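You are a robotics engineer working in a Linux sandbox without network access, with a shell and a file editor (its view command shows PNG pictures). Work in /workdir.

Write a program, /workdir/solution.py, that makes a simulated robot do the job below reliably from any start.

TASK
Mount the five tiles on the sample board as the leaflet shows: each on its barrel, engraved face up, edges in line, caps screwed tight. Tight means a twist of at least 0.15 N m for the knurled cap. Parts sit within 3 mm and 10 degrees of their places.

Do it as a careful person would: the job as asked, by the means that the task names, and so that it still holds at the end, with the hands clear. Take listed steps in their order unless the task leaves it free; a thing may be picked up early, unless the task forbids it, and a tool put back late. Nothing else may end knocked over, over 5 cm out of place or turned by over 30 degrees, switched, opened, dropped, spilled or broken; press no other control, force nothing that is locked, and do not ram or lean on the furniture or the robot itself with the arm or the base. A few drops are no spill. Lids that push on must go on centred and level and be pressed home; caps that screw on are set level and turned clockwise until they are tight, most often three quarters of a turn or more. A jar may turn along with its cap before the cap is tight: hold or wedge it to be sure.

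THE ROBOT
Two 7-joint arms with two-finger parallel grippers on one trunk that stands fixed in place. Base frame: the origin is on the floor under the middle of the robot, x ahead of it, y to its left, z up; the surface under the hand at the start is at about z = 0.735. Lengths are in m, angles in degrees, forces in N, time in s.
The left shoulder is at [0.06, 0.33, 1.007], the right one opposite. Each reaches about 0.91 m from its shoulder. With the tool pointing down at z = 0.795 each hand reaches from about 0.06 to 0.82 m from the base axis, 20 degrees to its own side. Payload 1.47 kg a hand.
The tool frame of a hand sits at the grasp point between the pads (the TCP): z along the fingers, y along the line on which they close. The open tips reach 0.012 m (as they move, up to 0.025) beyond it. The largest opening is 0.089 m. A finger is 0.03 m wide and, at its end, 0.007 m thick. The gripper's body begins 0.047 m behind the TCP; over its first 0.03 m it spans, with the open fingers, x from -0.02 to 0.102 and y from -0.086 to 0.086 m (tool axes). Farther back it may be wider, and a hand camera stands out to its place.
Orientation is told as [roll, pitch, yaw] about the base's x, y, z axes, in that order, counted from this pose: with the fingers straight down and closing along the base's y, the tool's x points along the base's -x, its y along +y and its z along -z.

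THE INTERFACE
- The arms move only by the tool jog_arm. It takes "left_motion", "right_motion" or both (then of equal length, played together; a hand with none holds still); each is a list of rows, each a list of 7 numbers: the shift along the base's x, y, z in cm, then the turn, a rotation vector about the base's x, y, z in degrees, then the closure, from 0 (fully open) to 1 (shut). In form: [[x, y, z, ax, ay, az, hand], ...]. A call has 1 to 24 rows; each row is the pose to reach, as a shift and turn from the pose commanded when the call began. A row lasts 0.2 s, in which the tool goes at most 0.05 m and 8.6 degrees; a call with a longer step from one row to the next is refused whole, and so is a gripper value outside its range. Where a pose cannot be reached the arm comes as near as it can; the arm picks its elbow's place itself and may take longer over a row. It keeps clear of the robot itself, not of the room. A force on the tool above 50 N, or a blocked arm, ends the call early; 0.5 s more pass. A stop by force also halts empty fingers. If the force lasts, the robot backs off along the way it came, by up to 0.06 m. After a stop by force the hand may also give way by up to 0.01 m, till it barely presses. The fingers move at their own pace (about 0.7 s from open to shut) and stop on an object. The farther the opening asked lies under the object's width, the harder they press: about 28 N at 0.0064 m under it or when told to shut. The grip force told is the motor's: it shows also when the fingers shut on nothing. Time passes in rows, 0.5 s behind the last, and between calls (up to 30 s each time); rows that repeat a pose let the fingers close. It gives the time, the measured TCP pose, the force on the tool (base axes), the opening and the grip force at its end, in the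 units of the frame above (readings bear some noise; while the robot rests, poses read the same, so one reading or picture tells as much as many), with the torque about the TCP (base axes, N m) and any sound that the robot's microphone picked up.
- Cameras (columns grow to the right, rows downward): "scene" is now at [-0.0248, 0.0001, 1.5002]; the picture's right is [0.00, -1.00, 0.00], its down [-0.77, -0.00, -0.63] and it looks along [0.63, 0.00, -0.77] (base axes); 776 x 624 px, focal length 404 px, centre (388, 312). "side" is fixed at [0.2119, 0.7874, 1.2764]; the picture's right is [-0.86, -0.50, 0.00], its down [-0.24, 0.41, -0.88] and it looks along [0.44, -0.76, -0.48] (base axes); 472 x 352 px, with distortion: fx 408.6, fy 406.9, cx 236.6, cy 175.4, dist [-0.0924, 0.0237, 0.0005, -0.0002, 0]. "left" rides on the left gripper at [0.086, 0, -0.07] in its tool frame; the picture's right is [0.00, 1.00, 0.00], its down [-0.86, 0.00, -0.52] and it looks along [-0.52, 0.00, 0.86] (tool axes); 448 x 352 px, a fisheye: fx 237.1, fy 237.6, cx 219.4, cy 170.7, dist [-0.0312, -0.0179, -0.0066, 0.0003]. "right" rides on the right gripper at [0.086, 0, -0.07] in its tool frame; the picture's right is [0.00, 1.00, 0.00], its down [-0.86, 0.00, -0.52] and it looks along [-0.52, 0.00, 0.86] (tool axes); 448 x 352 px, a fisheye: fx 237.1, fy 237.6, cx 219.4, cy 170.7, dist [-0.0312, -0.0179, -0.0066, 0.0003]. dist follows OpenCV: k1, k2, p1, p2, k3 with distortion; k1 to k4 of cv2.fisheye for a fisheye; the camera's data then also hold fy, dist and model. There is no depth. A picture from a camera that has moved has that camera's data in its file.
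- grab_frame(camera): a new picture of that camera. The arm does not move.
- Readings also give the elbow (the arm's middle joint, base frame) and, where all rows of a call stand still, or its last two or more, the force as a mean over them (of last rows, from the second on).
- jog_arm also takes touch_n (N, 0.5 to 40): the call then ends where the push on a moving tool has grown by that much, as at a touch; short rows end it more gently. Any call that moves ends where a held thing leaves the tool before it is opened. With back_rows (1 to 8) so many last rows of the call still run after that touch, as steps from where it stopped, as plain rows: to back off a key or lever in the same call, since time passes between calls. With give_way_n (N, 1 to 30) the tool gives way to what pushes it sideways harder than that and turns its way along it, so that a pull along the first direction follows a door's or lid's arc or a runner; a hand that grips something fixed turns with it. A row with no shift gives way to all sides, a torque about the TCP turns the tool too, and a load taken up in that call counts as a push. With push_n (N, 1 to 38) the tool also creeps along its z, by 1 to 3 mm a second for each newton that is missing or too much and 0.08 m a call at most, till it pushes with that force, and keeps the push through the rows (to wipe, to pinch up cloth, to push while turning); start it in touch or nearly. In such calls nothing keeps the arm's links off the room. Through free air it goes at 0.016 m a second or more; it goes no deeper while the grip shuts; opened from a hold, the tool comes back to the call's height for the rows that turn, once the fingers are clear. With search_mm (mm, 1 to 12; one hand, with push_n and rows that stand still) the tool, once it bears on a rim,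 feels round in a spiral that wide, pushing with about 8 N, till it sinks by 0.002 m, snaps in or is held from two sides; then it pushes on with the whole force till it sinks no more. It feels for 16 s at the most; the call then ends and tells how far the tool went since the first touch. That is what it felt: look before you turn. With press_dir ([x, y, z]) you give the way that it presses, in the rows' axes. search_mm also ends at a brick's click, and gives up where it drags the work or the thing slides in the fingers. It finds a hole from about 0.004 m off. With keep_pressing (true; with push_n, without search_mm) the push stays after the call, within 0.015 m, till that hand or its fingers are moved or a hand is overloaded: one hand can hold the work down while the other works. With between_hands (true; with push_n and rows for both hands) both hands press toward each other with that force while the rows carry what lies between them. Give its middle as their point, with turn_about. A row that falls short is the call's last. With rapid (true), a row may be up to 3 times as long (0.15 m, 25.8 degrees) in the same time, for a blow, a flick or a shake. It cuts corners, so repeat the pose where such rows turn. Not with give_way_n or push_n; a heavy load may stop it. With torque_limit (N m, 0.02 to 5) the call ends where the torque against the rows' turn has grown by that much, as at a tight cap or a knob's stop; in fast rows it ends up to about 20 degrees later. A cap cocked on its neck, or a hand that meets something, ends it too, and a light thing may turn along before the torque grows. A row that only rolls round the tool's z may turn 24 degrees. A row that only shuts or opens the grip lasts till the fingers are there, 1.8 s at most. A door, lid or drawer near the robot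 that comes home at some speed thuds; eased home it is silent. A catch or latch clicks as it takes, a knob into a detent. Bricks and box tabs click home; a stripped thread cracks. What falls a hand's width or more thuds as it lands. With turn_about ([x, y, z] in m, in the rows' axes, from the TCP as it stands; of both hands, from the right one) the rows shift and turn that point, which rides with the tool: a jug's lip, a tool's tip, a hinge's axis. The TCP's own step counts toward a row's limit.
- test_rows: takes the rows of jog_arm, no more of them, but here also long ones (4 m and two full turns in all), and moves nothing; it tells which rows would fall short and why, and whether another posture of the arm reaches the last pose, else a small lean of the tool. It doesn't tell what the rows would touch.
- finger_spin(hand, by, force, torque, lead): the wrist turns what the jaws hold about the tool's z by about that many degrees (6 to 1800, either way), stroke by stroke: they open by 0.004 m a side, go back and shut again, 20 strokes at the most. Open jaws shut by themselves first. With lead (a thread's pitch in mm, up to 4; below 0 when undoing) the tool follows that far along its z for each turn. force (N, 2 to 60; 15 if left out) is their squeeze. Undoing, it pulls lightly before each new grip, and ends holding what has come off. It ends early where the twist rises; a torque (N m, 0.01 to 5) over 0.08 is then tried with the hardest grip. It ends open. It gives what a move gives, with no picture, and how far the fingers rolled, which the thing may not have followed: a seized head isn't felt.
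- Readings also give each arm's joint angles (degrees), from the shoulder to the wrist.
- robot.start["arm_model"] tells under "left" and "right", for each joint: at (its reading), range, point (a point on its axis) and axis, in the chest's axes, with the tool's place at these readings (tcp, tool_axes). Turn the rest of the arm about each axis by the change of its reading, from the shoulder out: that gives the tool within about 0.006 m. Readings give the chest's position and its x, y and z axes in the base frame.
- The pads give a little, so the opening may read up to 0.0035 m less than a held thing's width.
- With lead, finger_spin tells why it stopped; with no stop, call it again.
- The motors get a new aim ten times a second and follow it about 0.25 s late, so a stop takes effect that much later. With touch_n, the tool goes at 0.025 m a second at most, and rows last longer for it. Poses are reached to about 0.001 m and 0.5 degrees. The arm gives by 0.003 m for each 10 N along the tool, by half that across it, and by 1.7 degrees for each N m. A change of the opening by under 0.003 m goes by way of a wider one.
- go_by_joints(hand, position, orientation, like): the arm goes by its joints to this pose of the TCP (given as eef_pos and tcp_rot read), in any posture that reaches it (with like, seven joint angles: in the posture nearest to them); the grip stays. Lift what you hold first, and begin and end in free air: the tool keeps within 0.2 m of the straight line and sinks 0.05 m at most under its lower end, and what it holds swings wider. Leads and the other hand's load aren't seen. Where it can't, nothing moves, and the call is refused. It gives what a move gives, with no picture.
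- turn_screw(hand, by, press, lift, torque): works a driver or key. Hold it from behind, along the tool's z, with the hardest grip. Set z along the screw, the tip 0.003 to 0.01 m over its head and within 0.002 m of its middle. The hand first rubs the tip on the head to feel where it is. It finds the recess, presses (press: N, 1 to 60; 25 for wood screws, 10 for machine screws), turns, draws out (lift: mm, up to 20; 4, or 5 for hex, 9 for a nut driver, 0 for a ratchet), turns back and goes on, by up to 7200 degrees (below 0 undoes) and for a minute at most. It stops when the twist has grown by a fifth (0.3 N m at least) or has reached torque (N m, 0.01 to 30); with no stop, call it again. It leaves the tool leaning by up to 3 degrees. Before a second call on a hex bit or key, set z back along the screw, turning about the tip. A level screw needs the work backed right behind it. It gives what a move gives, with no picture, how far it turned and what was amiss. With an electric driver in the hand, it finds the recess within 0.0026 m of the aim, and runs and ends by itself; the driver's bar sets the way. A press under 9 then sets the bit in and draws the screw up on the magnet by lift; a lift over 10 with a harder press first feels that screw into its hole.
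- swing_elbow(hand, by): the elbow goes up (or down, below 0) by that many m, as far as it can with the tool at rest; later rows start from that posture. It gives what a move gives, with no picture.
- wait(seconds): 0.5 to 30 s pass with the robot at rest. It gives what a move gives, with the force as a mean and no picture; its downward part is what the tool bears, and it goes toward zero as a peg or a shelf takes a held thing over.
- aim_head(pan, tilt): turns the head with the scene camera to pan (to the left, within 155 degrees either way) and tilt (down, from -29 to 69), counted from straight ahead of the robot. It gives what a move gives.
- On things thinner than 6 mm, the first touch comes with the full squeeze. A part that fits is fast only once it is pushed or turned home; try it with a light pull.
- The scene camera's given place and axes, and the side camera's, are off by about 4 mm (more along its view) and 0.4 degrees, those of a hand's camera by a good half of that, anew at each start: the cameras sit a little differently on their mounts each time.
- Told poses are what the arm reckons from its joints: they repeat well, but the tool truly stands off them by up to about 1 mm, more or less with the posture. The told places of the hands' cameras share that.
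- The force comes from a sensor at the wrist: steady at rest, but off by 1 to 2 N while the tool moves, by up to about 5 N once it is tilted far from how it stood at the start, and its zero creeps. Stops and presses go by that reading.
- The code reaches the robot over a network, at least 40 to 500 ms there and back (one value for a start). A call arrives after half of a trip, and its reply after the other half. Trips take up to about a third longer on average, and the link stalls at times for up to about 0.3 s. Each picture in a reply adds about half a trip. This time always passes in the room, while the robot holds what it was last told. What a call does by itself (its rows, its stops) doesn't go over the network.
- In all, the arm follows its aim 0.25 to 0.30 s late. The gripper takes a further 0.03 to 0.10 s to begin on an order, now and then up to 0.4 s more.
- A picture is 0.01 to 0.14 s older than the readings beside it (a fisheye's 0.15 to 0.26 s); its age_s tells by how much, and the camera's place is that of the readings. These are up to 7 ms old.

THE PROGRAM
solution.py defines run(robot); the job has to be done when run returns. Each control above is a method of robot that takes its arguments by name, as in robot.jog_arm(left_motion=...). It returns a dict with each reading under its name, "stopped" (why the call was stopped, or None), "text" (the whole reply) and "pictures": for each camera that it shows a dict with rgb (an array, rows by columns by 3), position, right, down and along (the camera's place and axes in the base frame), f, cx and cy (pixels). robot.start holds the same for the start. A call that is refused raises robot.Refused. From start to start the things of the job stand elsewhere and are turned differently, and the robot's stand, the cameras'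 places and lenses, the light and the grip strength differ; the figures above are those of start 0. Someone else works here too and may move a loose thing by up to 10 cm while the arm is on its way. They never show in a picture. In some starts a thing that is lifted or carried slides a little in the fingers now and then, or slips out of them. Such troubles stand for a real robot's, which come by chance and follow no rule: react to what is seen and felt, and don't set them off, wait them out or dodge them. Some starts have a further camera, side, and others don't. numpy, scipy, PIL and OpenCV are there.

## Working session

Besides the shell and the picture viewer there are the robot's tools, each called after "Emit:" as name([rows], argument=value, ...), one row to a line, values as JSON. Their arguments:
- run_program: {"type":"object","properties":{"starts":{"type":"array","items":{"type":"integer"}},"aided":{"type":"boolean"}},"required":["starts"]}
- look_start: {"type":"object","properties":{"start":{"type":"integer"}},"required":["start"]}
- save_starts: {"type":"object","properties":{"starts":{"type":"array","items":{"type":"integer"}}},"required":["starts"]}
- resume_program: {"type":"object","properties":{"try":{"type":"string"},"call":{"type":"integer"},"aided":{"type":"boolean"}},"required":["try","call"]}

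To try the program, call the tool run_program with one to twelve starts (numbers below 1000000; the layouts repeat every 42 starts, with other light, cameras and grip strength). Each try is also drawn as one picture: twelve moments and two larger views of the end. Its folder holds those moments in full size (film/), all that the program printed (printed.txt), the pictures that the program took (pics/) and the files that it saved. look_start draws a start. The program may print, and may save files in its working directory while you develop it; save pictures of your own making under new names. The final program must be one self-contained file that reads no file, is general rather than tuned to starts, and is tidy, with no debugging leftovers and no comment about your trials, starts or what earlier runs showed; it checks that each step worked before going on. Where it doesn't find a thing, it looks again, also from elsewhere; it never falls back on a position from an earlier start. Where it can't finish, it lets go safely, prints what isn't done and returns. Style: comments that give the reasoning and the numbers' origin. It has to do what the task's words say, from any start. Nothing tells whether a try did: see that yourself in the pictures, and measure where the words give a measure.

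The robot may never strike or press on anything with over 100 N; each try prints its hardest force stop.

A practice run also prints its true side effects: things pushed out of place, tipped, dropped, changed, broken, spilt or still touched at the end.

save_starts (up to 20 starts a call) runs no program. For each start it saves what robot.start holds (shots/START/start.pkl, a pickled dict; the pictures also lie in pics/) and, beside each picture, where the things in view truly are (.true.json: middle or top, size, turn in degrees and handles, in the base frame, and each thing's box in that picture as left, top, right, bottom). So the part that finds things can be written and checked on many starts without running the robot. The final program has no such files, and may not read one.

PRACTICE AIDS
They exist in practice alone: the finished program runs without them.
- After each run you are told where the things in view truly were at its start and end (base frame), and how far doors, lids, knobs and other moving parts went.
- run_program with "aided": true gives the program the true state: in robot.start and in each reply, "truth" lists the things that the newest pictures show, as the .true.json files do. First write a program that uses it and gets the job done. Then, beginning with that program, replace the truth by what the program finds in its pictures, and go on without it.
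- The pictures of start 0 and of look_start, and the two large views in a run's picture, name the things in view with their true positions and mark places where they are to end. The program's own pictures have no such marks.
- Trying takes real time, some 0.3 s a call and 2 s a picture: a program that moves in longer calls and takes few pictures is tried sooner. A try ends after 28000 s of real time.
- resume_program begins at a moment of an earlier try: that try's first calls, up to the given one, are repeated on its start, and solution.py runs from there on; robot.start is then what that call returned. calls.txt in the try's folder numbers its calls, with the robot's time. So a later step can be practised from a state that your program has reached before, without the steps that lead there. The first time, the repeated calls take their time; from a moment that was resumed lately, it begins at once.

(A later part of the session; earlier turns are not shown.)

```bash
cd /workdir; cat src/g_job.py
```

```text
STEPS = ([("short barrel", stud) for stud in FRONT] + [("tall barrel", stud) for stud in BACK]
         + [(stud, stud) for stud in TILES] + [("cap", stud) for stud in TILES])


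class Missing(Exception):
    """A part is nowhere to be found within reach."""


def count_near(places, xy):
    return sum(norm(xy - place) < 0.012 for place in places)


class Job:
    def __init__(self, robot):
        self.robot = robot
        self.arms = [Arm(robot, "right"), Arm(robot, "left")]
        self.bench = Bench()
        self.screwings = {stud: Screwing(self.bench, stud) for stud in STUDS}
        self.stale = True               # the board has to be found anew
        self.slip = None                # a slip that has not been cleared up yet
        self.missed = []                # places where a grip has failed
        self.doubted = []               # places where a close look has not shown the listed part
        self.checked = set()            # steps whose result has been seen
        self.bared = False              # the back tiles have been taken off once, in search of a cap
        self.cap_top = np.array([1.0, 0, 0])    # the way that a lying cap's closed end is taken to look

    # ---- moving about

    def nearest_arm(self, point):
        return min(self.arms, key=lambda arm: norm(point[:2] - arm.shoulder[:2]))

    def travel(self, arm, position, heading, lean):
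        """Goes over the table at a safe height, by a way nearer to the robot if the leaflet is in the straight one."""
        for other in self.arms:
            if other is not arm:
                other.park()
        arm.rise()
        hand = hand_points(WIDEST)
        if self.bench.survey and any(self.bench.leaflet_gap(place + hand @ axes.T).min() < 0.005
                                     for place, axes in arm.way(position, heading, lean)[:-1]):
            dbg('DETOUR')  #DBG
            for end, turn in ((arm.position, ()), (position, (heading, lean))):
                nearer = np.clip(norm(end[:2] - arm.shoulder[:2]) - 0.5, 0, 0.15)
                arm.go(end - at_height(nearer * direction(arm.bearing(end)), 0), *turn)
        arm.go(position, heading, lean, rest=1)

    # ---- looking

    def take_stock(self):
        bench = self.bench
        for arm in self.arms:
            arm.park()
        for pan, tilt in ((None, None), (8, 52), (-5, 45), (20, 58)):
            if pan is not None:
                self.robot.aim_head(pan=pan, tilt=tilt)
            view = View(self.robot.grab_frame(camera="scene")["pictures"]["scene"])
            board = Survey(view).find_board()
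            if board is not None:
                break
        else:
            raise Setback("the board is not to be seen")
        if bench.mounted:
            board[2] = bench.board[2] + wrap(board[2] - bench.board[2], 180)
        bench.board, self.stale = board, True
        for arm in [arm for arm in self.arms if not arm.camera_fix.any()] or [self.nearest_arm(board)]:
            self.measure_board(arm)
        Fit([view], BOARD_OUTLINE, bench.board, BOARD_TOP, (0.025, 0.008, 0.004),
            (0, 0, 0, 0, 0, 0.004, 0.004, 0.008, 0.007, 0.007, 0.007), True)
        survey = Survey(view)
        survey.map_room(bench.board)
        bench.survey, self.stale = survey, False
        bench.enter([p for p in survey.find_parts(bench.board)
                     if self.nearest_arm(p.xy).least_lean(p.kind, p.xy) is not None], 0.025)
        dbg('stock', bench.board, survey.leaflet, [(p.kind, p.xy) for p in bench.loose])  #DBG

    def board_view(self, view):
        for part in self.bench.on_studs():
            if part.kind in TILES:
                view.hide(part.hull())
        return view

    def measure_board(self, arm):
        start = self.bench.board
        arm.set_opening(WIDEST)
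        bearing = arm.bearing(start)
        distance = min(norm(start[:2] - arm.shoulder[:2]), 0.66)
        views = []
        for swing in (-80, 0, 80) if arm.side == "right" else (80, 0, -80):
            spot = arm.shoulder[:2] + distance * direction(bearing) - 0.04 * direction(bearing + swing)
            self.travel(arm, at_height(spot, 0.88), bearing + swing, 0)
            views.append(self.board_view(arm.view()))
        for view in views:
            view.correct(np.zeros(6))
        plan = Plan(views[1], start[:2], 0.23, 0.002, BOARD_TOP)
        score, yaw = plan.match(BOARD_OUTLINE, start[2] + np.arange(-3, 3.1, 1.5))
        i = np.unravel_index(np.argmax(np.where(norm(plan.xy - start[:2]) < 0.04, score, -1)), score.shape)
        fit = Fit(views, BOARD_OUTLINE, [*plan.xy[i], yaw[i]], BOARD_TOP, (0.012, 0.005, 0.002),
                  (0.02, 0.02, 5, 0.0002, 0, 0.003, 0.003, 0.005, 0.005, 0.005, 0.005), True)
        dbg('calib', arm.side, fit.pose, fit.fix * 1e3, fit.seen, fit.agree)  #DBG
        if fit.agree < 0.7 or fit.seen < 80:
            raise Setback("the board is not where the head camera showed it")
        arm.camera_fix = fit.fix
        reverse = not self.bench.mounted and sum(lettering_in_front(view, fit.pose) for view in views) < 0
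        self.bench.board = fit.pose + (0, 0, 180 * reverse)

    def look_at_stud(self, arm, kind, stud, lean):
        """Hovers by a stud and brings the board's pose up to date; returns the view and the turn to mount with."""
        bench = self.bench
        turn = bench.mounting_turn(arm, kind, stud, lean)
        heading, xy = bench.board[2] + turn, bench.stud(stud)
        self.travel(arm, at_height(xy - 0.03 * direction(heading) - 0.02 * direction(arm.bearing(xy)), AIM), heading, lean)
        view = arm.view()
        fit = Fit([self.board_view(copy.deepcopy(view))], BOARD_OUTLINE, bench.board, BOARD_TOP, (0.008, 0.004, 0.002),
                  (0.004, 0.004, 2, 0.0002, 0.0005), True)
        dbg('track', (fit.pose - bench.board) * (1e3, 1e3, 1), 'raised', fit.raised * 1e3, fit.seen, fit.agree, fit.doubt * 1e3)  #DBG
        if fit.agree < 0.7 or fit.seen < 30:
            self.stale = True
            raise Setback("the board has moved")
        bench.board = fit.pose
        return view, turn

    def inspect(self, arm, part, leans=LEANS):
        """Looks at a listed part from two places and ends over it; returns the part that truly stands there."""
        bench = self.bench
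        gap, heading, lean = bench.best_grip(arm, part, leans)
        if gap is None:
            bench.loose.remove(part)
            return None
        arm.set_opening(WIDTH[part.kind] + 0.012)
        over = part.xy + grip_offset(part.kind, heading, lean)[:2]
        views = []
        for xy, z in ((over - 0.04 * (direction(heading) + direction(arm.bearing(over))), AIM), (over, TRAVEL)):
            self.travel(arm, at_height(xy, z), heading, lean)
            views.append(arm.view())
        seen = bench.parts_in(views, part.xy, 0.10)
        rec('inspect', centre=part.xy, fix=arm.camera_fix, board=bench.board, seen=[(p.kind, p.xy, p.yaw, p.axis[2]) for p in seen], heading=heading, lean=lean)  #DBG
        found = min(seen, key=lambda p: norm(p.xy - part.xy), default=None)
        bench.loose.remove(part)
        if found and norm(found.xy - part.xy) < 0.028 and found.axis[2] > 0:
            found.sure = True
        else:
            found = None
            bench.unclear.append(Part(None, part.xy))
            self.doubted.append(part.xy)
        bench.enter([p for p in seen if p.axis[2] > 0])
        dbg('look', part.kind, part.xy, '->', found and (found.kind, (found.xy - part.xy) * 1e3), [(p.kind, p.xy) for p in seen if p is not found])  #DBG
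        return found

    # ---- picking up and putting down

    def pick(self, arm, part, leans):
        """Picks up a standing part; returns the lean used, or None if it turns out not to be there."""
        kind = part.kind
        for _ in range(4):
            if count_near(self.missed + self.doubted, part.xy) >= 2:
                self.rescue(kind, self.set_right(part))
                return None
            expected, part = part, self.inspect(arm, part, leans)
            if part is None or part.kind != kind:
                return None
            gap, heading, lean = self.bench.best_grip(arm, part, leans)
            if gap is None:
                return None
            if norm(part.xy - expected.xy) < 0.015 and abs(wrap(heading - arm.heading)) < 45 and abs(lean - arm.lean) < 7:
                break
        tcp = at_height(part.xy, TABLE) + grip_offset(kind, heading, lean)
        dbg('pick', arm.side, kind, 'gap', gap, 'swing', wrap(heading - arm.bearing(part.xy)), 'lean', lean)  #DBG
        if gap < 0.001:
            self.rescue(kind, self.set_right(part))
            return None
        arm.go(tcp + 0.05 * UP, heading, lean)
        self.missed.append(part.xy)
        if arm.touch_down(tcp, 5) and arm.position[2] > tcp[2] + 0.002:
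            raise Setback(f"the fingers met something beside the {kind}")
        arm.take(part, WIDTH[kind])
        self.forget_failures(part.xy)
        self.bench.loose.remove(part)
        arm.rise()
        return lean

    def put_down(self, arm, goal, lean, swing=0, suits=lambda xy: True):
        """Sets the held part on a free spot of the table, toward a goal; returns the spot."""
        bench, part, axes = self.bench, arm.held, tool_axes(0, lean)
        lowest = TABLE - (hand_points(arm.width) @ axes[2]).min()

        def pose(xy):
            heading = arm.bearing(xy) + swing
            return at_height(xy - turned((axes @ arm.offset)[:2], heading), lowest), heading, lean

        def fits(xy):
            return (suits(xy) and all(arm.can_grip(part.kind, xy, arm.bearing(xy) + swing, a) for a in (arm.grip_lean, lean))
                    and bench.clearance(*pose(xy), WIDTH[part.kind]) > 0.005 and bench.wrist_is_clear(*pose(xy)))

        for _ in range(2):
            xy = bench.free_spot(part, goal, fits)
            tcp, heading, _ = pose(xy)
            for a in dict.fromkeys((arm.grip_lean, lean)):
                self.travel(arm, at_height(tcp[:2], TRAVEL), heading, a)
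            arm.glide(tcp + 0.04 * UP, step=0.02)
            arm.touch_down(tcp - 0.001 * UP, 5, step=0.004)
            dbg('put down', part.kind, xy, 'lean', lean, 'above', (arm.position[2] - lowest) * 1e3, arm.read('joint angles'), (arm.reply['stopped'] or '')[30:70])  #DBG
            if arm.position[2] < lowest + max(HEIGHT[part.kind] - 0.002, 0.013):
                break
            bench.unclear.append(Part(None, xy))
        bench.loose.append(Part(part.kind, xy, heading))
        arm.let_go()
        arm.rise()
        return xy

    def fetch(self, kind, stud, takers, lean):
        """Ends with a part of this kind in one of the hands that can mount it at this lean; returns that arm."""
        bench, goal = self.bench, self.bench.stud(stud)
        searches = self.searches(kind)
        for _ in range(150):
            options = []
            for part in bench.loose:
                if part.kind == kind or (kind not in TILES and part.kind not in TILES and not part.sure):
                    gaps = {arm: bench.best_grip(arm, part, [lean])[0] for arm in takers}
                    direct = [arm for arm, gap in gaps.items() if gap is not None and gap > 0.002]
                    arm = min(direct, key=lambda a: a.parked) if direct else self.nearest_arm(part.xy)
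                    cost = 3 * (part.kind != kind) + (not direct) + 0.3 * arm.parked + norm(part.xy - goal)
                    options.append((cost, part, arm, bool(direct)))
            if not options:
                if not next(searches, False):
                    break
                continue
            _, part, arm, direct = min(options, key=lambda option: option[0])
            if part.kind != kind:
                self.inspect(arm, part)
                continue
            used = self.pick(arm, part, [lean] if direct else LEANS)
            if used is not None and direct:
                return arm
            if used is not None:
                self.put_down(arm, goal, used, suits=lambda xy: any(
                    taker.can_grip(kind, xy + 0.01 * direction(taker.bearing(xy)), taker.bearing(xy) + 32, lean)
                    for taker in takers))
        raise Missing(f"no {kind} is to be found")

    # ---- parts that have gone astray

    def board_spots(self):
        return list(placed([(-0.125, 0), (0, 0), (0.125, 0)], self.bench.board))

    def searches(self, kind):
        """Ever wider searches for a part; the caller sees after each one whether that has turned up."""
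        bench = self.bench
        for wider in (False, True):
            if wider:
                bench.loose = []
                self.take_stock()
                yield True
            while bench.unclear:
                place = bench.unclear[-1]
                self.rescue(kind, place.xy)
                bench.unclear = [p for p in bench.unclear if norm(p.xy - place.xy) > 0.04]
                yield True
        grid = np.mgrid[0.43:1:0.15, -0.6:0.75:0.15].reshape(2, -1).T
        grid = grid[(bench.survey.at(bench.survey.to_edge, grid) > -0.05) & (board_distance(grid, bench.board) > 0)]
        for xy in self.board_spots() + sorted(grid, key=lambda xy: xy[0] + 0.5 * abs(xy[1] - bench.board[1])):
            self.rescue(kind, xy)
            yield True
        if kind == "cap" and not self.bared:
            self.bared = True
            self.slip = Slip(kind, *map(bench.stud, BACK))
            for stud in BACK:
                self.dismount(stud)
            raise Setback("a cap may have rolled under a back tile")

    def dismount(self, stud):
        bench = self.bench
        if ("cap", stud) in bench.mounted:
            (arm, *_), lean = bench.mounting_arms(self.arms, "cap", stud)
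            self.approach_cap(arm, stud, lean).take_off()
            self.put_down(arm, bench.stud(stud), lean)
        arm, lean = self.grasp(bench.seated(stud, stud))
        bench.mounted.remove((stud, stud))
        self.put_down(arm, bench.stud(stud), lean)

    def clear_up(self):
        """Makes sure that a part that has slipped does not stay on the board."""
        kind, path = self.slip.kind, self.slip.path
        spots = self.board_spots()
        for xy in path:
            if min(norm(xy - spots)) > 0.09:
                spots.append(xy)
        any(self.rescue(kind, xy) for xy in sorted(spots, key=lambda xy: norm(xy - path[1])))
        self.slip = None

    def rescue(self, kind, xy):
        """Looks round a spot for a part that lies amiss and stands it on the table; tells whether there was one."""
        for attempt in range(7):
            stray = self.examine(kind, xy)
            if stray is None:
                return attempt > 0
            xy = self.set_right(stray)
        return True

    def examine(self, kind, xy):
        """Lists the parts that stand round a spot, from three views; returns one of this kind that lies amiss."""
        bench, arm = self.bench, self.nearest_arm(xy)
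        heading, views = arm.bearing(xy), []
        for ahead, aside in ((0, 0.06), (0, -0.06), (0.025, 0)):
            for lean in range(12, 50, 6):
                place = at_height(xy + turned((ahead - 0.033 - 0.0024 * lean, aside), heading), AIM)
                hand = place + hand_points(WIDEST) @ tool_axes(heading, lean).T
                if arm.reaches(place, heading, lean) and bench.leaflet_gap(hand).min() > 0.02:
                    arm.set_opening(WIDEST)
                    self.travel(arm, place, heading, lean)
                    views.append(arm.view())
                    break
        if len(views) < 2:
            return None
        dbg('EXAMINE', kind, xy, len(views))  #DBG
        rec('examine', kind=kind, centre=xy, fix=arm.camera_fix, board=bench.board, mounted=list(bench.mounted), n=len(views))  #DBG

        def alike(part):
            return (part.kind in TILES) == (kind in TILES)

        def untried(xy):
            return count_near(self.missed, xy) < 6

        standing = bench.parts_in(views, xy, 0.1)
        bench.enter([p for p in standing if p.axis[2] > 0])
        for part in standing:
            if part.axis[2] < 0 and alike(part) and untried(part.xy):
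                return Part(kind, part.xy, part.yaw, axis=part.axis)
        on_studs = bench.on_studs()
        for part in filter(alike, standing + on_studs):
            if not any(norm(p.xy - part.xy) < 0.001 and p.kind in TILES and p.foot > part.foot for p in on_studs):
                for view in views:
                    view.hide(part.hull())

        def allowed(middles):
            place = middles[:, :2]
            free = bench.gaps(middles, on_studs) > (0.001 if kind in TILES else 0.003)
            for tile in bench.loose:
                if tile.kind in TILES and tile.kind != kind and alike(tile):
                    free &= norm(place - tile.xy) > 0.015
            return free & untried(place) & (bench.survey.at(bench.survey.to_edge, place) > -0.025)

        stray = find_stray(views, kind, xy, 0.09, allowed, bench.bears)
        if stray and kind not in TILES and abs(stray.axis[2]) < 0.85:
            toward = self.cap_top if kind == "cap" else np.r_[direction(heading), 0]
            stray.axis = stray.axis * np.copysign(1, stray.axis[:2] @ toward[:2])
            stray.yaw = azimuth(stray.axis)
        elif stray:
            stray.axis = stray.axis * np.sign(stray.axis[2])
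        return stray

    def forget_failures(self, xy):
        for places in (self.missed, self.doubted):
            places[:] = [place for place in places if not count_near([place], xy)]

    def drag_out(self, part):
        """Slides a part out from between its neighbours, with the shut fingertips pressed lightly on it."""
        bench, arm = self.bench, self.nearest_arm(part.xy)
        self.missed.append(part.xy)
        way = bench.way_out(part)
        heading = arm.bearing(part.xy) + wrap(azimuth(way) - arm.bearing(part.xy), 180)
        lean = next((lean for lean in LEANS if arm.can_grip(part.kind, part.xy + way / 2, heading, lean)), None)
        if lean is None:
            raise Setback(f"the {part.kind} lies out of reach")
        tips = at_height(part.xy + 0.15 * way, part.foot)
        tcp = tips - tool_axes(heading, lean) @ (-0.015 * (lean > 0), 0, tip_length(0))
        arm.set_opening(0)
        self.travel(arm, at_height(tcp[:2], TRAVEL + 0.005), heading, lean)
        touched = arm.touch_down(tcp + 0.002 * UP, 2.5, step=0.004)
        dbg('DRAG', part.kind, part.xy, part.foot, part.axis, 'way', way, 'touched', touched, (arm.position[2] - tcp[2]) * 1e3)  #DBG
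        if touched:
            arm.jog([[*(t * way), 0, 0, 0, 0] for t in np.linspace(0.1, 1, 10)], push_n=3, press_dir=[0, 0, -1])
            dbg('  dragged', (arm.position - tcp) * 1e3, arm.read('wrist_force'))  #DBG
        arm.rise()
        return part.xy + way / 2

    def grasp(self, part):
        """Grips a part that lies anywhere in any attitude, another way after each failure; returns arm and lean."""
        grips, failures = self.bench.awkward_grips(self.arms, part), count_near(self.missed, part.xy)
        self.missed.append(part.xy)
        if not grips:
            raise Setback(f"the {part.kind} lies out of reach")
        gap, arm, tcp, heading, lean, width = grips[failures // 2 % len(grips)]
        dbg('GRASP', arm.side, part.kind, part.xy, part.foot, part.axis, 'swing', wrap(heading - arm.bearing(part.xy)), 'lean', lean, 'width', width, 'gap', gap)  #DBG
        arm.set_opening(width + 0.014)
        self.travel(arm, at_height(tcp[:2], TRAVEL + 0.005), heading, lean)
        if arm.touch_down(tcp, 4):
            dbg('  touch above', (arm.position[2] - tcp[2]) * 1e3)  #DBG
            if arm.position[2] > tcp[2] + 0.008:
                raise Setback(f"the fingers met something beside the {part.kind}")
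            arm.go(arm.position + 0.0015 * UP)
        self.missed.append(part.xy)
        arm.take(part, width)
        self.forget_failures(part.xy)
        return arm, lean

    def set_right(self, stray):
        """Puts a stray on a free spot of the table, tipping it over if the grip allows that; returns the spot."""
        bench, kind = self.bench, stray.kind
        bench.loose, bench.unclear = ([p for p in parts if norm(p.xy - stray.xy) > 0.02] for parts in (bench.loose, bench.unclear))
        hemmed_in = all(gap < 0.001 for gap, *_ in bench.awkward_grips(self.arms, stray))
        on_edge = kind in TILES and abs(stray.axis[2]) < 0.6
        if on_edge or (count_near(self.missed, stray.xy) + hemmed_in) % 2:
            return self.drag_out(stray)
        arm, lean = self.grasp(stray)
        axis = stray.axis @ arm.axes
        swing = np.clip(wrap(arm.heading - stray.yaw), -100, 100) if abs(stray.axis[2]) < 0.85 else 0
        tipping = TIPPING[kind in TILES]
        lean = tipping[1] if lean < 0 else lean
        arm.rise()

        def suits(xy):
            return (norm(xy - arm.shoulder[:2]) > 0.42 and arm.can_grip(kind, xy, arm.bearing(xy), tipping[0])
                    and norm(xy - stray.xy) > 0.06 and bench.survey.at(bench.survey.to_edge, xy) > 0.08)

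        xy = self.put_down(arm, stray.xy, lean, swing, suits)
        self.cap_top = arm.axes @ axis
        if lean == tipping[1]:
            arm.park()
        return xy

    # ---- mounting

    def set_on(self, arm, stud, lean):
        """Lowers the held part onto its stud."""
        bench, kind = self.bench, arm.held.kind
        tip, seat = tip_height(stud), seat_height(kind, stud)

        def tcp(z):
            return at_height(bench.stud(stud), z) - tool_axes(heading, lean) @ arm.offset

        def underside():
            return (arm.position + arm.axes @ arm.offset)[2]

        for _ in range(3):
            view, turn = self.look_at_stud(arm, kind, stud, lean)
            for below in [step for step in bench.mounted if step[1] == stud][-1:]:
                if abs(self.check_seated(view, *below)) > 5:
                    self.checked.discard(below)
                    raise Setback(f"the {stud} tile has turned out of line")
            heading = bench.board[2] + turn
            arm.go(tcp(tip + max(HEIGHT[kind], 0.016)), heading, lean)
            if not arm.touch_down(tcp(tip + 0.004), 6):
                arm.touch_down(tcp(tip - 0.006), 6, step=0.0015)
            dbg('INSERT', kind, stud, 'sink', (tip - underside()) * 1e3, 'err', (arm.position - tcp(tip))[:2] * 1e3, arm.read('wrist_force'))  #DBG
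            if underside() > tip - (0.0025 if kind == "cap" else 0.004):
                arm.jog([np.zeros(6)] * 3, push_n=5, search_mm=4, press_dir=[0, 0, -1])
                dbg('SEARCH sink', (tip - underside()) * 1e3, 'err', (arm.position - tcp(tip))[:2] * 1e3, 'relative', turned((arm.position - tcp(tip))[:2] * 1e3, -heading))  #DBG
            if kind != "cap" and underside() < tip - 0.003:
                for force in (3, 6):
                    if underside() > seat + 0.0015:
                        arm.touch_down(arm.position + (seat - 0.002 - underside()) * UP, force, step=0.004)
                dbg('SEAT', kind, stud, (underside() - seat) * 1e3)  #DBG
            if underside() < tip - (0.0025 if kind == "cap" else 0.008):
                bench.mounted.append((kind, stud))
                return
        raise Setback(f"the {kind} does not go onto its stud")

    def check_seated(self, view, kind, stud):
        """Makes sure that a barrel's or tile's outline shows where it should sit; returns by how much a tile is turned."""
        part, prism = self.bench.seated(kind, stud), Prism(kind)
        offsets = np.mgrid[-3:3.1:0.75, -3:3.1:0.75, :1, :1, :1, -30:30:1.5 if kind in TILES else 60].reshape(6, -1).T
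        scores = prism.score([view], np.r_[part.xy, part.top - prism.half, 0, 0, part.yaw] + offsets * (1e-3, 1e-3, 0, 0, 0, 1))
        dbg('SEEN', kind, stud, scores.max(), offsets[scores.argmax()])  #DBG
        if scores.max() < 0.3 and ("cap", stud) not in self.bench.mounted:
            self.bench.mounted.remove((kind, stud))
            raise Slip(kind, part.xy, part.xy)
        return offsets[scores.argmax(), 5] * (kind in TILES and scores.max() > 0.4)

    def straighten(self, stud, error):
        tile = self.bench.seated(stud, stud)
        tile.yaw += error
        arm, lean = self.grasp(tile)
        arm.held, heading = None, arm.heading - error
        arm.glide(at_height(tile.xy, tile.foot) - tool_axes(heading, lean) @ arm.offset, heading, lean, rest=1)
        arm.let_go()

    def mount(self, kind, stud):
        bench, screwing = self.bench, self.screwings[stud]
        self.checked.discard((kind, stud))
        if self.stale or self.slip:
            self.take_stock()
        if self.slip:
            self.clear_up()
        takers, lean = bench.mounting_arms(self.arms, kind, stud)
        arm = min(takers, key=lambda arm: arm.parked)
        if (kind, stud) not in bench.mounted:
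            arm = self.fetch(kind, stud, takers, lean)
            self.set_on(arm, stud, lean)
        if kind == "cap" and not screwing.tight:
            self.approach_cap(arm, stud, lean).tighten()
        if arm.closure == 1:
            arm.let_go()
        shown = stud if kind == "cap" else kind
        error = self.check_seated(self.look_at_stud(arm, shown, stud, lean)[0], shown, stud)
        if abs(error) > 5:
            if kind == "cap":
                self.approach_cap(arm, stud, lean).loosen()
                arm.let_go()
            self.straighten(stud, error)
            raise Setback(f"the {stud} tile had turned out of line")
        self.checked.add((kind, stud))

    def approach_cap(self, arm, stud, lean):
        screwing = self.screwings[stud]
        if not arm.held:
            arm.set_opening(WIDTH["cap"] + 0.012)
            self.look_at_stud(arm, "cap", stud, lean)
        holding = bool(arm.held)
        screwing.begin(arm, lean)
        if not holding:
            arm.go(np.r_[screwing.grip_place()[:2], TRAVEL])
            if arm.touch_down(screwing.grip_place(), 5):
                raise Setback("the fingers met something beside the cap")
        return screwing

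    def recover(self):
        """Leaves both hands empty and above the work."""
        for arm in self.arms:
            if arm.parked:
                continue
            if not arm.held:
                arm.let_go()
            else:
                self.put_down(arm, arm.position[:2], arm.grip_lean)
            arm.park()

    def attempt(self, action, *arguments):
        """Tells whether an action went through; a setback is reported and a slip is kept in mind."""
        try:
            action(*arguments)
        except (Setback, self.robot.Refused) as why:
            dbg('SETBACK', why)  #DBG
            print("Setback:", why)
            self.slip = why if isinstance(why, Slip) else self.slip
            return False
        return True

    def steps_left(self):
        return [step for step in STEPS if step not in self.bench.mounted or step not in self.checked]

    def work(self):
        attempts = dict.fromkeys(STEPS, 15)
        while self.steps_left():
            step = self.steps_left()[0]
            dbg('STEP', step)  #DBG
            attempts[step] -= 1
            if not self.attempt(self.mount, *step) and not (attempts[step] > 0 and self.come_clear()):
                return

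    def come_clear(self):
        return any(self.attempt(self.recover) for _ in range(4))


def run(robot):
    robot = Spy(robot)  #DBG
    job = Job(robot)
    hook(job)  #DBG
    try:
        job.work()
    except Missing as why:
        print("Giving up:", why)
    except Exception:  #DBG
        import traceback; traceback.print_exc(file=__import__('sys').stdout)  #DBG
    job.come_clear()
    robot.grab_frame(camera="scene")  #DBG
    left = [f"{kind} tile" if kind in TILES else f"{kind} for the {stud} tile" for kind, stud in job.steps_left()]
    print("Not done: " + ", ".join(left) if left else "All done.")
    finish()  #DBG
```

```bash
cd /workdir; cat src/a_base.py src/b_fit.py src/b_prism.py
```

```text
import copy

import cv2
import numpy as np
from scipy import ndimage as ndi
from scipy.optimize import least_squares
from scipy.spatial.transform import Rotation

TABLE = 0.735
BOARD_TOP = TABLE + 0.014
BOARD_HALF = np.array([0.170, 0.068])
STUDS = {"white": (-0.1247, -0.009), "beige": (0.0, -0.009), "black": (0.1247, -0.009),
         "red": (-0.06235, 0.027), "teal": (0.06235, 0.027)}
TILES = tuple(STUDS)
HEIGHT = {"short barrel": 0.014, "tall barrel": 0.028, "cap": 0.014, None: 0.028, **dict.fromkeys(TILES, 0.008)}
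WIDTH = {"short barrel": 0.024, "tall barrel": 0.024, "cap": 0.022, None: 0.024, **dict.fromkeys(TILES, 0.054)}
UP = np.array([0.0, 0.0, 1.0])


def wrap(angle, period=360.0):
    return (angle + period / 2) % period - period / 2


def direction(angle):
    a = np.radians(angle)
    return np.stack([np.cos(a), np.sin(a)], -1)


def azimuth(vector):
    return np.degrees(np.arctan2(vector[1], vector[0]))


def turned(points, angle):
    c, s = direction(angle)
    return np.asarray(points, float) @ np.array([[c, s], [-s, c]])


def placed(points, pose):
    """Points of a thing's own frame in the base frame; pose is x, y, yaw."""
    return turned(points, pose[2]) + np.asarray(pose[:2])


def at_height(xy, z):
    xy = np.asarray(xy, float)
    return np.concatenate([xy, np.broadcast_to(z, xy.shape[:-1])[..., None]], -1)


def norm(v):
    return np.linalg.norm(v, axis=-1)


def polygon_outline(sides, step):
    """Points and outward normals along sides given as (normal angle, distance, half length)."""
    points, normals = [], []
    for angle, distance, half in sides:
        for t in np.linspace(-half, half, int(2 * half / step) + 1):
            points.append(turned([distance, t], angle))
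            normals.append(direction(angle))
    return np.array(points), np.array(normals)


def circle_outline(radius):
    normals = direction(np.arange(0, 360, 7.5))
    return radius * normals, normals


BOARD_OUTLINE = polygon_outline([(0, 0.170, 0.054), (180, 0.170, 0.054),
                                 (90, 0.068, 0.156), (270, 0.068, 0.156)], 0.004)
TILE_OUTLINE = polygon_outline([(a, 0.027, 0.013) for a in range(30, 360, 60)], 0.002)


class View:
    def __init__(self, picture, fix=np.zeros(6)):
        self.rgb = np.asarray(picture["rgb"], np.float32)
        u, _, vt = np.linalg.svd(np.column_stack([picture[k] for k in ("right", "down", "along")]))
        self.told_axes, self.told_place = u @ vt, np.array(picture["position"], float)
        self.focal = np.array([picture["f"], picture.get("fy", picture["f"])])
        self.centre = np.array([picture["cx"], picture["cy"]])
        self.fisheye = picture["dist"] if picture.get("model") == "fisheye" else None
        self.usable = np.zeros(self.rgb.shape[:2], np.float32)
        self.usable[3:-3, 3:-3] = 1
        if self.fisheye is not None:
            rows, columns = np.indices(self.usable.shape)
            self.usable[(rows > 295) | (np.hypot(columns - self.centre[0], rows - self.centre[1]) > 220)] = 0
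        self.crests = {}
        self.correct(fix)

    def correct(self, fix):
        self.place = self.told_place + self.told_axes @ fix[:3]
        self.axes = self.told_axes @ Rotation.from_rotvec(fix[3:]).as_matrix()

    def project(self, points):
        q = (np.asarray(points) - self.place) @ self.axes
        if self.fisheye is None:
            return q[..., :2] / np.maximum(q[..., 2:], 1e-3) * self.focal + self.centre
        r = norm(q[..., :2]) + 1e-12
        t = np.minimum(np.arctan2(r, q[..., 2]), 1.4)
        bent = t * np.polyval([*self.fisheye[::-1], 1], t * t)
        return q[..., :2] * (bent / r)[..., None] * self.focal + self.centre

    def sample(self, points):
        return self.pixels(self.project(points))

    def pixels(self, uv):
        flat = uv.astype(np.float32).reshape(-1, uv.shape[-2], 2)
        rgb, usable = (cv2.remap(image, flat[..., 0], flat[..., 1], cv2.INTER_LINEAR)
                       for image in (self.rgb, self.usable))
        return rgb.reshape(*uv.shape[:-1], 3), usable.reshape(uv.shape[:-1]) > 0.99

    def hide(self, points):
        hull = cv2.convexHull(np.round(self.project(points)).astype(np.int32))
        cv2.fillConvexPoly(self.usable, hull, 0)
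        self.crests.clear()

    def edges(self, blur):
        """The picture's edge field, thinned to the crests of the edges, with the usable mask as third layer."""
        if blur not in self.crests:
            (cos, sin), power = edge_field(self.rgb, self.usable > 0, blur)
            crest = np.sqrt(power / (ndi.maximum_filter(power, 5) + 1e-9))
            self.crests[blur] = np.dstack([cos * crest, sin * crest, self.usable]).astype(np.float32)
        return self.crests[blur]


def shades(rgb):
    """Brightness, warmth (red over blue) and greenness, as logarithms."""
    r, g, b = np.moveaxis(np.log(rgb + 8), -1, 0)
    return np.stack([(r + g + b) / 3, r - b, g - (r + b) / 2], -1)


def edge_field(rgb, usable, blur):
    """Edge strength from 0 to 1, split by the cosine and sine of twice the edge normal's angle."""
    smooth = cv2.GaussianBlur(shades(rgb) * np.float32([0.7, 1, 1]), (0, 0), blur)
    gy, gx = np.gradient(smooth, axis=(0, 1))
    power = (gx * gx + gy * gy).sum(-1)
    inner = ndi.binary_erosion(usable, iterations=3)
    floor = 8 * np.median(power[inner]) + 1e-4 if inner.any() else 1
    return [(e.sum(-1) * inner / (power + floor)).astype(np.float32) for e in (gx * gx - gy * gy, 2 * gx * gy)], power


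class Plan:
    def __init__(self, view, centre, half, step, z, blur=1.0):
        self.step = step
        n = np.round(np.broadcast_to(half, 2) / step).astype(int)
        self.xy = np.stack(np.meshgrid(*[centre[i] + step * np.arange(-n[i], n[i] + 1) for i in (0, 1)]), -1)
        self.rgb, self.usable = view.sample(at_height(self.xy, z))
        self.edges, _ = edge_field(self.rgb, self.usable, blur)

    def match(self, outline, yaws=(0,)):
        best = np.full(self.usable.shape, -1, np.float32)
        best_yaw = np.zeros(self.usable.shape)
        n = int(norm(outline[0]).max() / self.step) + 2
        for yaw in yaws:
            points, normals = turned(outline[0], yaw), turned(outline[1], yaw)
            column, row = (np.round(points / self.step).astype(int) + n).T
            score = 0
            for edges, weight in zip(self.edges, (normals[:, 0] ** 2 - normals[:, 1] ** 2, 2 * normals.prod(1))):
                kernel = np.zeros((2 * n + 1, 2 * n + 1), np.float32)
                np.add.at(kernel, (row, column), weight / len(points))
                score = score + cv2.filter2D(edges, -1, kernel, borderType=cv2.BORDER_CONSTANT)
            best_yaw[score > best] = yaw
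            best = np.maximum(best, score)
        return best, best_yaw

    def peaks(self, score, least, apart):
        top = (score >= least) & (score == ndi.maximum_filter(score, 2 * int(apart / self.step) + 1))
        return sorted(zip(*np.nonzero(top)), key=lambda i: -score[i])


def find_edges(view, points, normals, reach, to_table):
    """The strongest colour step within `reach` of each outline point, across the outline."""
    pixels = view.project(points)
    along = view.project(points + at_height(turned(normals, 90) * 1e-3, 0)) - pixels
    along /= norm(along)[:, None] + 1e-9
    across = turned(along, 90)
    per_mm = np.sum((view.project(points + at_height(normals * 1e-3, 0)) - pixels) * across, 1)
    across *= np.sign(per_mm)[:, None]
    width = np.clip(abs(per_mm) * reach * 1e3, 1.5, 14)
    s = np.arange(-width.max() - 3, width.max() + 3, 0.25)
    lines = pixels[:, None] + s[:, None] * across[:, None]
    samples = [view.pixels(lines + k * along[:, None]) for k in (-1, 0, 1)]
    profile, usable = sum(rgb for rgb, _ in samples) / 3, samples[1][1]
    slope = ndi.gaussian_filter1d(profile, 2.5, axis=1, order=1)
    if to_table and usable[:, 0].any():
        inside = profile[usable[:, 0], 0] + 1
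        slope = 3 * (slope[..., 2] - np.median(inside[:, 2] / inside[:, 0]) * slope[..., 0])
    else:
        slope = norm(slope)
    top = (slope == ndi.maximum_filter1d(slope, 3, axis=1)) & (abs(s) <= width[:, None])
    best = np.argmax(slope * top * (1 - 0.5 * (s / width[:, None]) ** 2), 1).clip(8, len(s) - 9)
    each = np.arange(len(points))
    before, peak, after = (slope[each, best + k] for k in (-1, 0, 1))
    offset = s[best] + 0.125 * (before - after) / np.minimum(before - 2 * peak + after, -1e-6)
    seen = usable[each, np.argmin(abs(s))] & usable[each, best - 8] & usable[each, best + 8]
    return pixels + offset[:, None] * across, across, seen, seen & top[each, best] & (peak > 0.5)


class Fit:
    """An outline laid onto the edges in one or more views."""

    def __init__(self, views, outline, pose, z, reaches, spread, board=False):
        self.outline, self.z = outline, z
        spread = np.r_[spread, np.zeros(11 - len(spread))]
        free = spread > 0
        first = np.r_[pose, np.zeros(8)]
        state = first.copy()
        step = np.zeros(free.sum())

        def misfits(step):
            state[free] = first[free] + step * spread[free]
            found = []
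            for view, (pixels, across, _, good) in zip(views, edges):
                if free[5]:
                    view.correct(state[5:])
                found.append(np.sum((view.project(self.points(state)[good]) - pixels[good]) * across[good], 1))
            return np.concatenate(found)

        for reach in reaches:
            points, normals = self.points(state), turned(outline[1], state[2])
            edges = [find_edges(view, points, normals, reach, board) for view in views]
            if board:
                for view, (_, _, seen, good) in zip(views, edges):
                    away = np.sum((points - view.place)[:, :2] * normals, 1) > 0
                    seen &= away
                    good &= away
            soft = 400 * reach
            result = least_squares(lambda step: np.r_[soft * np.arctan(misfits(step) / soft), step], step)
            step = result.x
            off = misfits(step)
        self.pose, self.grown, self.raised, self.fix = state[:3], state[3], state[4], state[5:]
        self.seen = sum(e[2].sum() for e in edges)
        self.agree = np.sum(abs(off) < 0.8) / max(self.seen, 1)
        self.doubt = np.sqrt(np.diag(np.linalg.inv(result.jac.T @ result.jac))[:2]) * spread[:2]

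    def points(self, state):
        return at_height(placed(self.outline[0] + state[3] * self.outline[1], state), self.z + state[4])


class Prism:
    """A part as a wire frame that can be laid into views in any attitude.

    A pose is a row of six: the part's middle, the azimuth and tilt of its axis, and its turn about that axis.
    """

    def __init__(self, kind):
        self.half = 0.0058 if kind == "cap" else HEIGHT[kind] / 2
        angles = np.arange(0, 360, 15.0)
        rim = direction(angles) * WIDTH[kind] / 2
        if kind in TILES:
            rim /= np.cos(np.radians(angles % 60 - 30))[:, None]
        self.corners = np.array([at_height(rim, z) for z in (self.half, 0, -self.half)])
        side = turned(np.roll(rim, -1, 0) - rim, -90)
        self.normals = at_height(side / norm(side)[:, None], 0)

    @staticmethod
    def axes(poses):
        return Rotation.from_euler("ZYZ", poses[..., 3:], degrees=True).as_matrix()

    def depth(self, poses):
        """How far the part reaches below its middle."""
        return -np.min(self.axes(poses)[..., 2, :] @ self.corners.reshape(-1, 3).T, -1)

    def score(self, views, poses, blur=1.0):
        """For each pose, the mean edge strength along the lines that the views would show of it."""
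        axes, scores = self.axes(poses), []
        points = poses[:, None, :3] + self.corners.reshape(-1, 3) @ axes.transpose(0, 2, 1)
        for view in views:
            eye = np.einsum("ni,nij->nj", view.place - poses[:, :3], axes)
            side = eye @ self.normals.T > np.sum(self.normals * self.corners[1], 1)
            rims = [(side ^ face) + 0.4 * (side & face) for face in (eye[:, 2:] > self.half, eye[:, 2:] < -self.half)]
            flanks = side ^ np.roll(side, 1, 1)
            top, waist, bottom = view.project(points).astype(np.float32).reshape(-1, 3, 24, 2).swapaxes(0, 1)
            start = np.hstack([top, bottom, top, bottom])
            end = np.hstack([np.roll(top, -1, 1), np.roll(bottom, -1, 1), waist, waist])
            (du, dv), (u, v) = np.moveaxis(end - start, -1, 0), np.moveaxis(end + start, -1, 0) / 2
            length = np.hypot(du, dv) + 1e-6
            weight = np.hstack([*rims, flanks, flanks]) * length
            cos, sin, usable = np.moveaxis(cv2.remap(view.edges(blur), u, v, cv2.INTER_LINEAR), -1, 0)
            along = (cos * (dv * dv - du * du) - 2 * sin * du * dv) / length ** 2
            scores.append(np.sum(weight * (along + 0.25 * (1 - usable)), 1) / weight.sum(1))
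        return np.mean(scores, 0)
```

```bash
cd /workdir; cat src/c_see.py src/c_stray.py
```

```text
TILE_SHADES = {"white": (0.35, 0.38, -0.01), "beige": (0.10, 0.85, 0.07), "black": (-0.92, 0.38, -0.03),
               "red": (-0.63, 1.30, -0.52), "teal": (-0.50, -0.42, 0.33), None: (0, 0, 0)}
RIM = {"short barrel": 0.0119, "tall barrel": 0.0119, "cap": 0.0105}


class Part:
    """`foot` is the height of the underside, `axis` the way that the face which belongs on top looks."""

    def __init__(self, kind, xy, yaw=0.0, foot=TABLE, axis=UP):
        self.kind, self.xy, self.yaw, self.foot, self.axis = kind, np.array(xy, float), yaw, foot, axis
        self.top = foot + HEIGHT[kind]
        self.radius = 0.031 if kind in TILES else 0.012
        self.sure = False

    def distance(self, xy):
        if self.kind in TILES:
            return np.max(abs((xy - self.xy) @ direction(self.yaw + np.array([30, 90, 150])).T), -1) - 0.027
        return norm(xy - self.xy) - self.radius

    def hull(self):
        angles = self.yaw + np.arange(0, 360, 60 if self.kind in TILES else 20)
        return np.vstack([at_height(self.xy + (self.radius + 0.002) * direction(angles), z) for z in (self.foot, self.top)])


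def ring(view, xy, radii, z):
    """Shades in 36 directions round a point, each the median over the radii."""
    rgb, usable = view.sample(at_height(xy + np.array(radii)[:, None, None] * direction(np.arange(0, 360, 10)), z))
    return shades(np.median(rgb, 0)), usable.all(0)


def contrast(view, xy, inner, outer, z, quantile=0.5):
    (inside, a), (outside, b) = ring(view, xy, inner, z), ring(view, xy, outer, z)
    return np.quantile((inside - outside)[a & b], quantile, 0) if np.sum(a & b) >= 12 else np.zeros(3)


def tile_shades(view, xy):
    return contrast(view, xy, np.arange(0.008, 0.025, 0.002), (0.039, 0.041, 0.043), TABLE + 0.008)


def tile_colour(seen):
    return min(TILE_SHADES, key=lambda name: norm((seen - TILE_SHADES[name]) * (0.5, 1, 2)))


def board_distance(xy, board):
    return np.max(abs(turned(xy - board[:2], -board[2])) - BOARD_HALF, -1)


def lettering_in_front(view, board):
    """How much brighter the front margin is than the back one, where the lettering would be."""
    x, y = np.meshgrid(np.linspace(-0.08, 0.08, 80), np.linspace(0.048, 0.060, 7))
    bright = []
    for side in (-1, 1):
        rgb, usable = view.sample(at_height(placed(np.stack([x, side * y], -1), board), BOARD_TOP))
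        strip = np.where(usable, shades(rgb)[..., 0], np.nan)[:, usable.all(0)]
        bright.append(np.median(np.ptp(strip, axis=0)) if strip.size else 0)
    return bright[0] - bright[1]


class Survey:
    """The table as the head camera shows it."""

    def __init__(self, view):
        self.view = view
        self.plan = plan = Plan(view, (0.70, 0.1), (0.46, 0.85), 0.002, TABLE + 0.006)
        tint = cv2.GaussianBlur(shades(plan.rgb)[..., 1:], (0, 0), 1.5)
        middle = plan.usable & (abs(plan.xy - (0.6, 0.1)) < (0.2, 0.45)).all(-1)
        usual = np.median(tint[middle], 0)
        for _ in range(2):
            alike = plan.usable & (norm(tint - usual) < 0.13) & (plan.rgb.min(-1) < 235)
            self.bare = self.largest(ndi.binary_opening(alike, iterations=2))
            weight = self.bare.astype(np.float32)[..., None]
            usual = cv2.blur(tint * weight, (61, 61)) / (cv2.blur(weight, (61, 61))[..., None] + 1e-6)
        self.warmer, self.greener = np.moveaxis(tint - np.where(usual == 0, np.median(tint[middle], 0), usual), -1, 0)
        table = np.zeros(self.bare.shape, np.uint8)
        cv2.fillConvexPoly(table, cv2.convexHull(cv2.findNonZero(self.bare.astype(np.uint8))), 1)
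        self.table = table > 0

    @staticmethod
    def largest(mask):
        labels, count = ndi.label(mask)
        return labels == 1 + np.argmax(np.bincount(labels.ravel(), minlength=2)[1:])

    def at(self, image, xy):
        column, row = np.moveaxis((np.asarray(xy) - self.plan.xy[0, 0]) / self.plan.step, -1, 0)
        return ndi.map_coordinates(image, [np.atleast_1d(row), np.atleast_1d(column)], order=0,
                                   mode="nearest").reshape(np.shape(row))

    def find_board(self):
        plan = Plan(self.view, (0.62, 0.1), (0.42, 0.6), 0.003, BOARD_TOP, blur=1.3)
        score, yaw = plan.match(BOARD_OUTLINE, range(0, 180, 3))
        points, normals = BOARD_OUTLINE
        for i in plan.peaks(score, 0.45, 0.03):
            pose = np.r_[plan.xy[i], yaw[i]]
            inside, outside = (self.at(self.bare, placed(points + d * normals, pose)).mean() for d in (-0.02, 0.025))
            if inside < 0.1 and outside > 0.6:
                pose = Fit([self.view], BOARD_OUTLINE, pose, BOARD_TOP, (0.008, 0.004), (0.01, 0.01, 3), True).pose
                return pose + (0, 0, 180 * (lettering_in_front(self.view, pose) < 0))
        return None

    def map_room(self, board):
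        """Finds the leaflet's foot and the distance of every spot to the big things and the table's edge."""
        off_board = board_distance(self.plan.xy, board) > 0.03
        covered = ndi.binary_fill_holes(self.table & ~self.bare & off_board).astype(np.uint8)
        big = cv2.morphologyEx(covered, cv2.MORPH_OPEN, cv2.getStructuringElement(cv2.MORPH_ELLIPSE, (45, 45)))
        big = cv2.dilate(big, np.ones((15, 15), np.uint8)) & covered
        self.to_clutter = cv2.distanceTransform(1 - big, cv2.DIST_L2, 5) * self.plan.step
        self.to_edge = (ndi.distance_transform_edt(self.table) - ndi.distance_transform_edt(~self.table)) * self.plan.step
        paper = ndi.binary_opening((big > 0) & (self.greener < 0.08), iterations=5)
        if not paper.any():
            raise Setback("the leaflet is not to be seen")
        hull = cv2.convexHull(cv2.findNonZero(self.largest(paper).astype(np.uint8)))
        corners = cv2.approxPolyDP(hull, 6, True)[:, 0] * self.plan.step + self.plan.xy[0, 0]
        sides = zip(corners, np.roll(corners, 1, 0))
        a, b = max(sides, key=lambda s: abs(s[1][1] - s[0][1]) * ((s[0][0] + s[1][0]) / 2 < corners[:, 0].mean()))
        self.leaflet = np.r_[(a + b) / 2, wrap(np.degrees(np.arctan2(*(b - a)[::-1])) - 90, 180)]
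        self.leaflet_half = max(norm(b - a) / 2, 0.21)

    def open_table(self, xy, board, margin):
        return ((self.at(self.to_clutter, xy) > margin) & (self.at(self.to_edge, xy) > -0.025)
                & (board_distance(xy, board) > margin))

    def find_parts(self, board):
        plan, parts = self.plan, []
        score, yaw = plan.match(TILE_OUTLINE, range(0, 60, 10))
        for i in plan.peaks(score, 0.5, 0.02):
            colour = self.open_table(plan.xy[i], board, 0.015) and tile_colour(tile_shades(self.view, plan.xy[i]))
            if colour and all(p.kind != colour and norm(p.xy - plan.xy[i]) > 0.045 for p in parts):
                parts.append(Part(colour, plan.xy[i], yaw[i]))
        spots = self.warmer - ndi.grey_opening(self.warmer, size=21)
        for i in plan.peaks(cv2.GaussianBlur(spots, (0, 0), 2), 0.08, 0.012):
            xy = plan.xy[i] + (self.view.place[:2] - plan.xy[i]) * 0.012 / (self.view.place[2] - TABLE)
            alone = max(self.at(self.bare, plan.xy[i] + circle_outline(r)[0]).mean() for r in (0.02, 0.026)) > 0.5
            if alone and self.to_edge[i] > 0.015 and self.open_table(plan.xy[i], board, 0.006) and all(
                    norm(p.xy - plan.xy[i]) > p.radius + 0.004 and norm(p.xy - xy) > 0.02 for p in parts):
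                parts.append(Part(None, xy))
        return parts


def engraving(view, pose, z):
    """How strongly a tile's face varies across the hexagons round its middle, and along them."""
    rings = np.arange(0.35, 0.9, 0.02)[:, None, None] * TILE_OUTLINE[0]
    bright = shades(view.sample(at_height(placed(rings, pose), z))[0])[..., 0]
    fine = bright - cv2.GaussianBlur(bright, (0, 0), 1.5, sigmaY=4)
    lines = np.median(fine, 1, keepdims=True)
    return lines.std(), np.median([sector.std() for sector in np.array_split(fine - lines, 6, 1)])


def identify_tile(views, xy, yaw):
    z, seen = TABLE + 0.008, tile_shades(views[-1], xy)
    colour = tile_colour(seen)
    if colour is None:
        return None
    fit = Fit(views, TILE_OUTLINE, [*xy, yaw], z, (0.003, 0.002, 0.0012), (0.005, 0.005, 5, 0.0003, 0.001))
    lines, marks = engraving(views[-1], fit.pose, z + fit.raised)
    engraved = marks > 0.05 or lines > 0.01
    dbg('  tile', colour, fit.pose, 'agree', fit.agree, fit.seen, 'raised', fit.raised * 1e3, 'lines', lines, 'marks', marks)  #DBG
    if fit.agree < (0.6 if engraved else 0.8):
        return None
    if engraved and colour in ("white", "beige"):
        colour = "beige" if np.sum([marks > 0.06, seen[1] > 0.55, seen[2] > 0.03]) >= 2 else "white"
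    return Part(colour, fit.pose[:2], fit.pose[2], axis=UP if engraved else -UP)


def identify_round(views, xy):
    """`xy` is where the last view puts the part's top if that is 14 mm high; the other views tell the true height."""
    eye, standing, lying = views[-1].place, {}, 0
    shifts = np.mgrid[-3:3.1:0.75, -3:3.1:0.75, -1.5:1.6:1.5, :1, :1, :1].reshape(6, -1).T * 0.001
    attitudes = np.mgrid[-6:6.1:1.5, -6:6.1:1.5, :1, :180:15, 90:91, :1].reshape(6, -1).T * (0.001, 0.001, 0, 1, 1, 0)
    for kind in RIM:
        prism, z = Prism(kind), TABLE + HEIGHT[kind]
        top = eye[:2] + (xy - eye[:2]) * (eye[2] - z) / (eye[2] - TABLE - 0.014)
        poses = np.r_[top, z - prism.half, 0, 0, 0] + shifts
        scores = prism.score(views, poses)
        standing[kind] = scores.max(), poses[scores.argmax(), :2]
        lying = max(lying, prism.score(views, np.r_[xy, TABLE + WIDTH[kind] / 2, 0, 0, 0] + attitudes).max())
    kind = max(standing, key=lambda k: standing[k][0])
    score, xy = standing[kind]
    fit = Fit(views, circle_outline(RIM[kind]), [*xy, 0], TABLE + HEIGHT[kind], (0.0015, 0.001), (0.005, 0.005, 0, 0.001, 0.001))
    xy, z = fit.pose[:2], fit.z + fit.raised
    spokes = np.arange(0.0005, 0.0056, 0.0005)[:, None, None] * direction(np.arange(0, 360, 15))
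    rough = max((np.ptp(shades(rgb)[..., 0].mean(1)) for rgb, usable in
                 (view.sample(at_height(xy + spokes, z)) for view in views) if usable.all()), default=None)
    dbg('  round', xy, kind, np.array([s[0] for s in standing.values()]), 'lying', lying, 'r', (RIM[kind] + fit.grown) * 1e3, 'raised', fit.raised * 1e3, 'rough', rough)  #DBG
    if score < max(lying + 0.04, 0.35) or rough is None:
        return None
    plain = score > max(lying + 0.1, 0.5)
    if kind != "tall barrel" and rough < (0.6 if plain else 0.15):
        return Part("cap", xy)
    if not plain:
        return None
    if kind == "tall barrel":
        return Part(kind, xy)
    return Part("short barrel", xy) if RIM[kind] + fit.grown > 0.0113 else Part("cap", xy, axis=-UP)


def parts_in_views(views, centre, half):
    """The parts that stand on the table round a point; they are sought in the last view and tested in all."""
    view, parts = views[-1], []

    def candidates(plan, score, apart):
        for i in plan.peaks(score, 0.55, apart):
            if abs(plan.xy[i] - centre).max() <= half and all(p.distance(plan.xy[i]) > 0.006 for p in parts if p):
                yield i

    plan = Plan(view, centre, half + 0.035, 0.001, TABLE + 0.008)
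    score, yaw = plan.match(TILE_OUTLINE, range(0, 60, 5))
    for i in candidates(plan, score, 0.03):
        parts.append(identify_tile(views, plan.xy[i], yaw[i]))
    z = TABLE + 0.014
    plan = Plan(view, centre, half + 0.035, 0.001, z)
    score = np.max([plan.match(circle_outline(r))[0] for r in (0.0105, 0.0119, 0.013)], 0)
    for i in candidates(plan, score, 0.006):
        if contrast(view, plan.xy[i], (0.006, 0.007, 0.008, 0.009), (0.016, 0.018, 0.020), z, 0.75)[1] > 0.1:
            parts.append(identify_round(views, plan.xy[i]))
    return [p for p in parts if p]


def find_stray(views, kind, centre, half, allowed, bears):
    """A dropped part in whatever attitude it came to rest, or None; `allowed` tells which poses count."""
    prism, random, count = Prism(kind), np.random.default_rng(0), 30000
    floors = (TABLE, TABLE, BOARD_TOP, BOARD_TOP, BOARD_TOP + 0.022, BOARD_TOP + 0.036)
    tilts = (0, 12, 22, 90) if kind in TILES else (0, 40, 90, 90)
    poses = np.c_[centre + random.uniform(-half, half, (count, 2)), random.choice(floors, count),
                  random.uniform(0, 360, count), random.choice(tilts, count), random.uniform(0, 60, count)]
    poses[:, 2] += prism.depth(poses)
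    for spread in (4, 3, 3, 2, 2, 1.5, 1.5, 1, 1, 0.7, 0.5, 0.4):
        underside = poses[:, 2] - prism.depth(poses)
        borne = np.where(poses[:, 4] % 90 == 0, bears(poses[:, :2], underside), underside > TABLE - 0.003)
        poses = poses[borne & allowed(poses[:, :3])]
        if not len(poses):
            return None
        propped = poses[:, 4] % 90 != 0
        on_edge = (poses[:, 4] > 45) & (kind in TILES)
        scores = prism.score(views, poses, 2.0 if spread >= 2 else 1.0) - 0.06 * propped - 0.12 * on_edge
        order = np.argsort(-scores)
        # The best pose of each cell breeds, so that one lucky guess does not crowd out the others.
        cells = np.round(poses[order][:, [0, 1, 2, 4]] / (0.004, 0.004, 0.004, 30))
        best = order[np.sort(np.unique(cells, axis=0, return_index=True)[1])]
        score, pose = scores[best[0]], poses[best[0]]
        parents = best[(random.random(2000) ** 2 * min(len(best), 50 * spread)).astype(int)]
        noise = random.normal(size=(2000, 6)) * spread * random.random((2000, 1)) * (0.001, 0.001, 0.001, 8, 3, 2)
        noise[:, 4] *= propped[parents]
        noise[:, 5] -= noise[:, 3]
        poses = np.r_[poses[best[:100]], poses[parents] + noise]
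    dbg('  stray', kind, 'score', score, pose[:3], pose[3:])  #DBG
    if score < (0.42 if kind == "cap" else 0.46):
        return None
    axes = prism.axes(pose)
    foot = pose[2] - min(prism.depth(pose), 0.009) - 0.001
    return Part(kind, pose[:2], azimuth(axes[:, 0 if kind in TILES else 2]), max(foot, TABLE), axes[:, 2])
```

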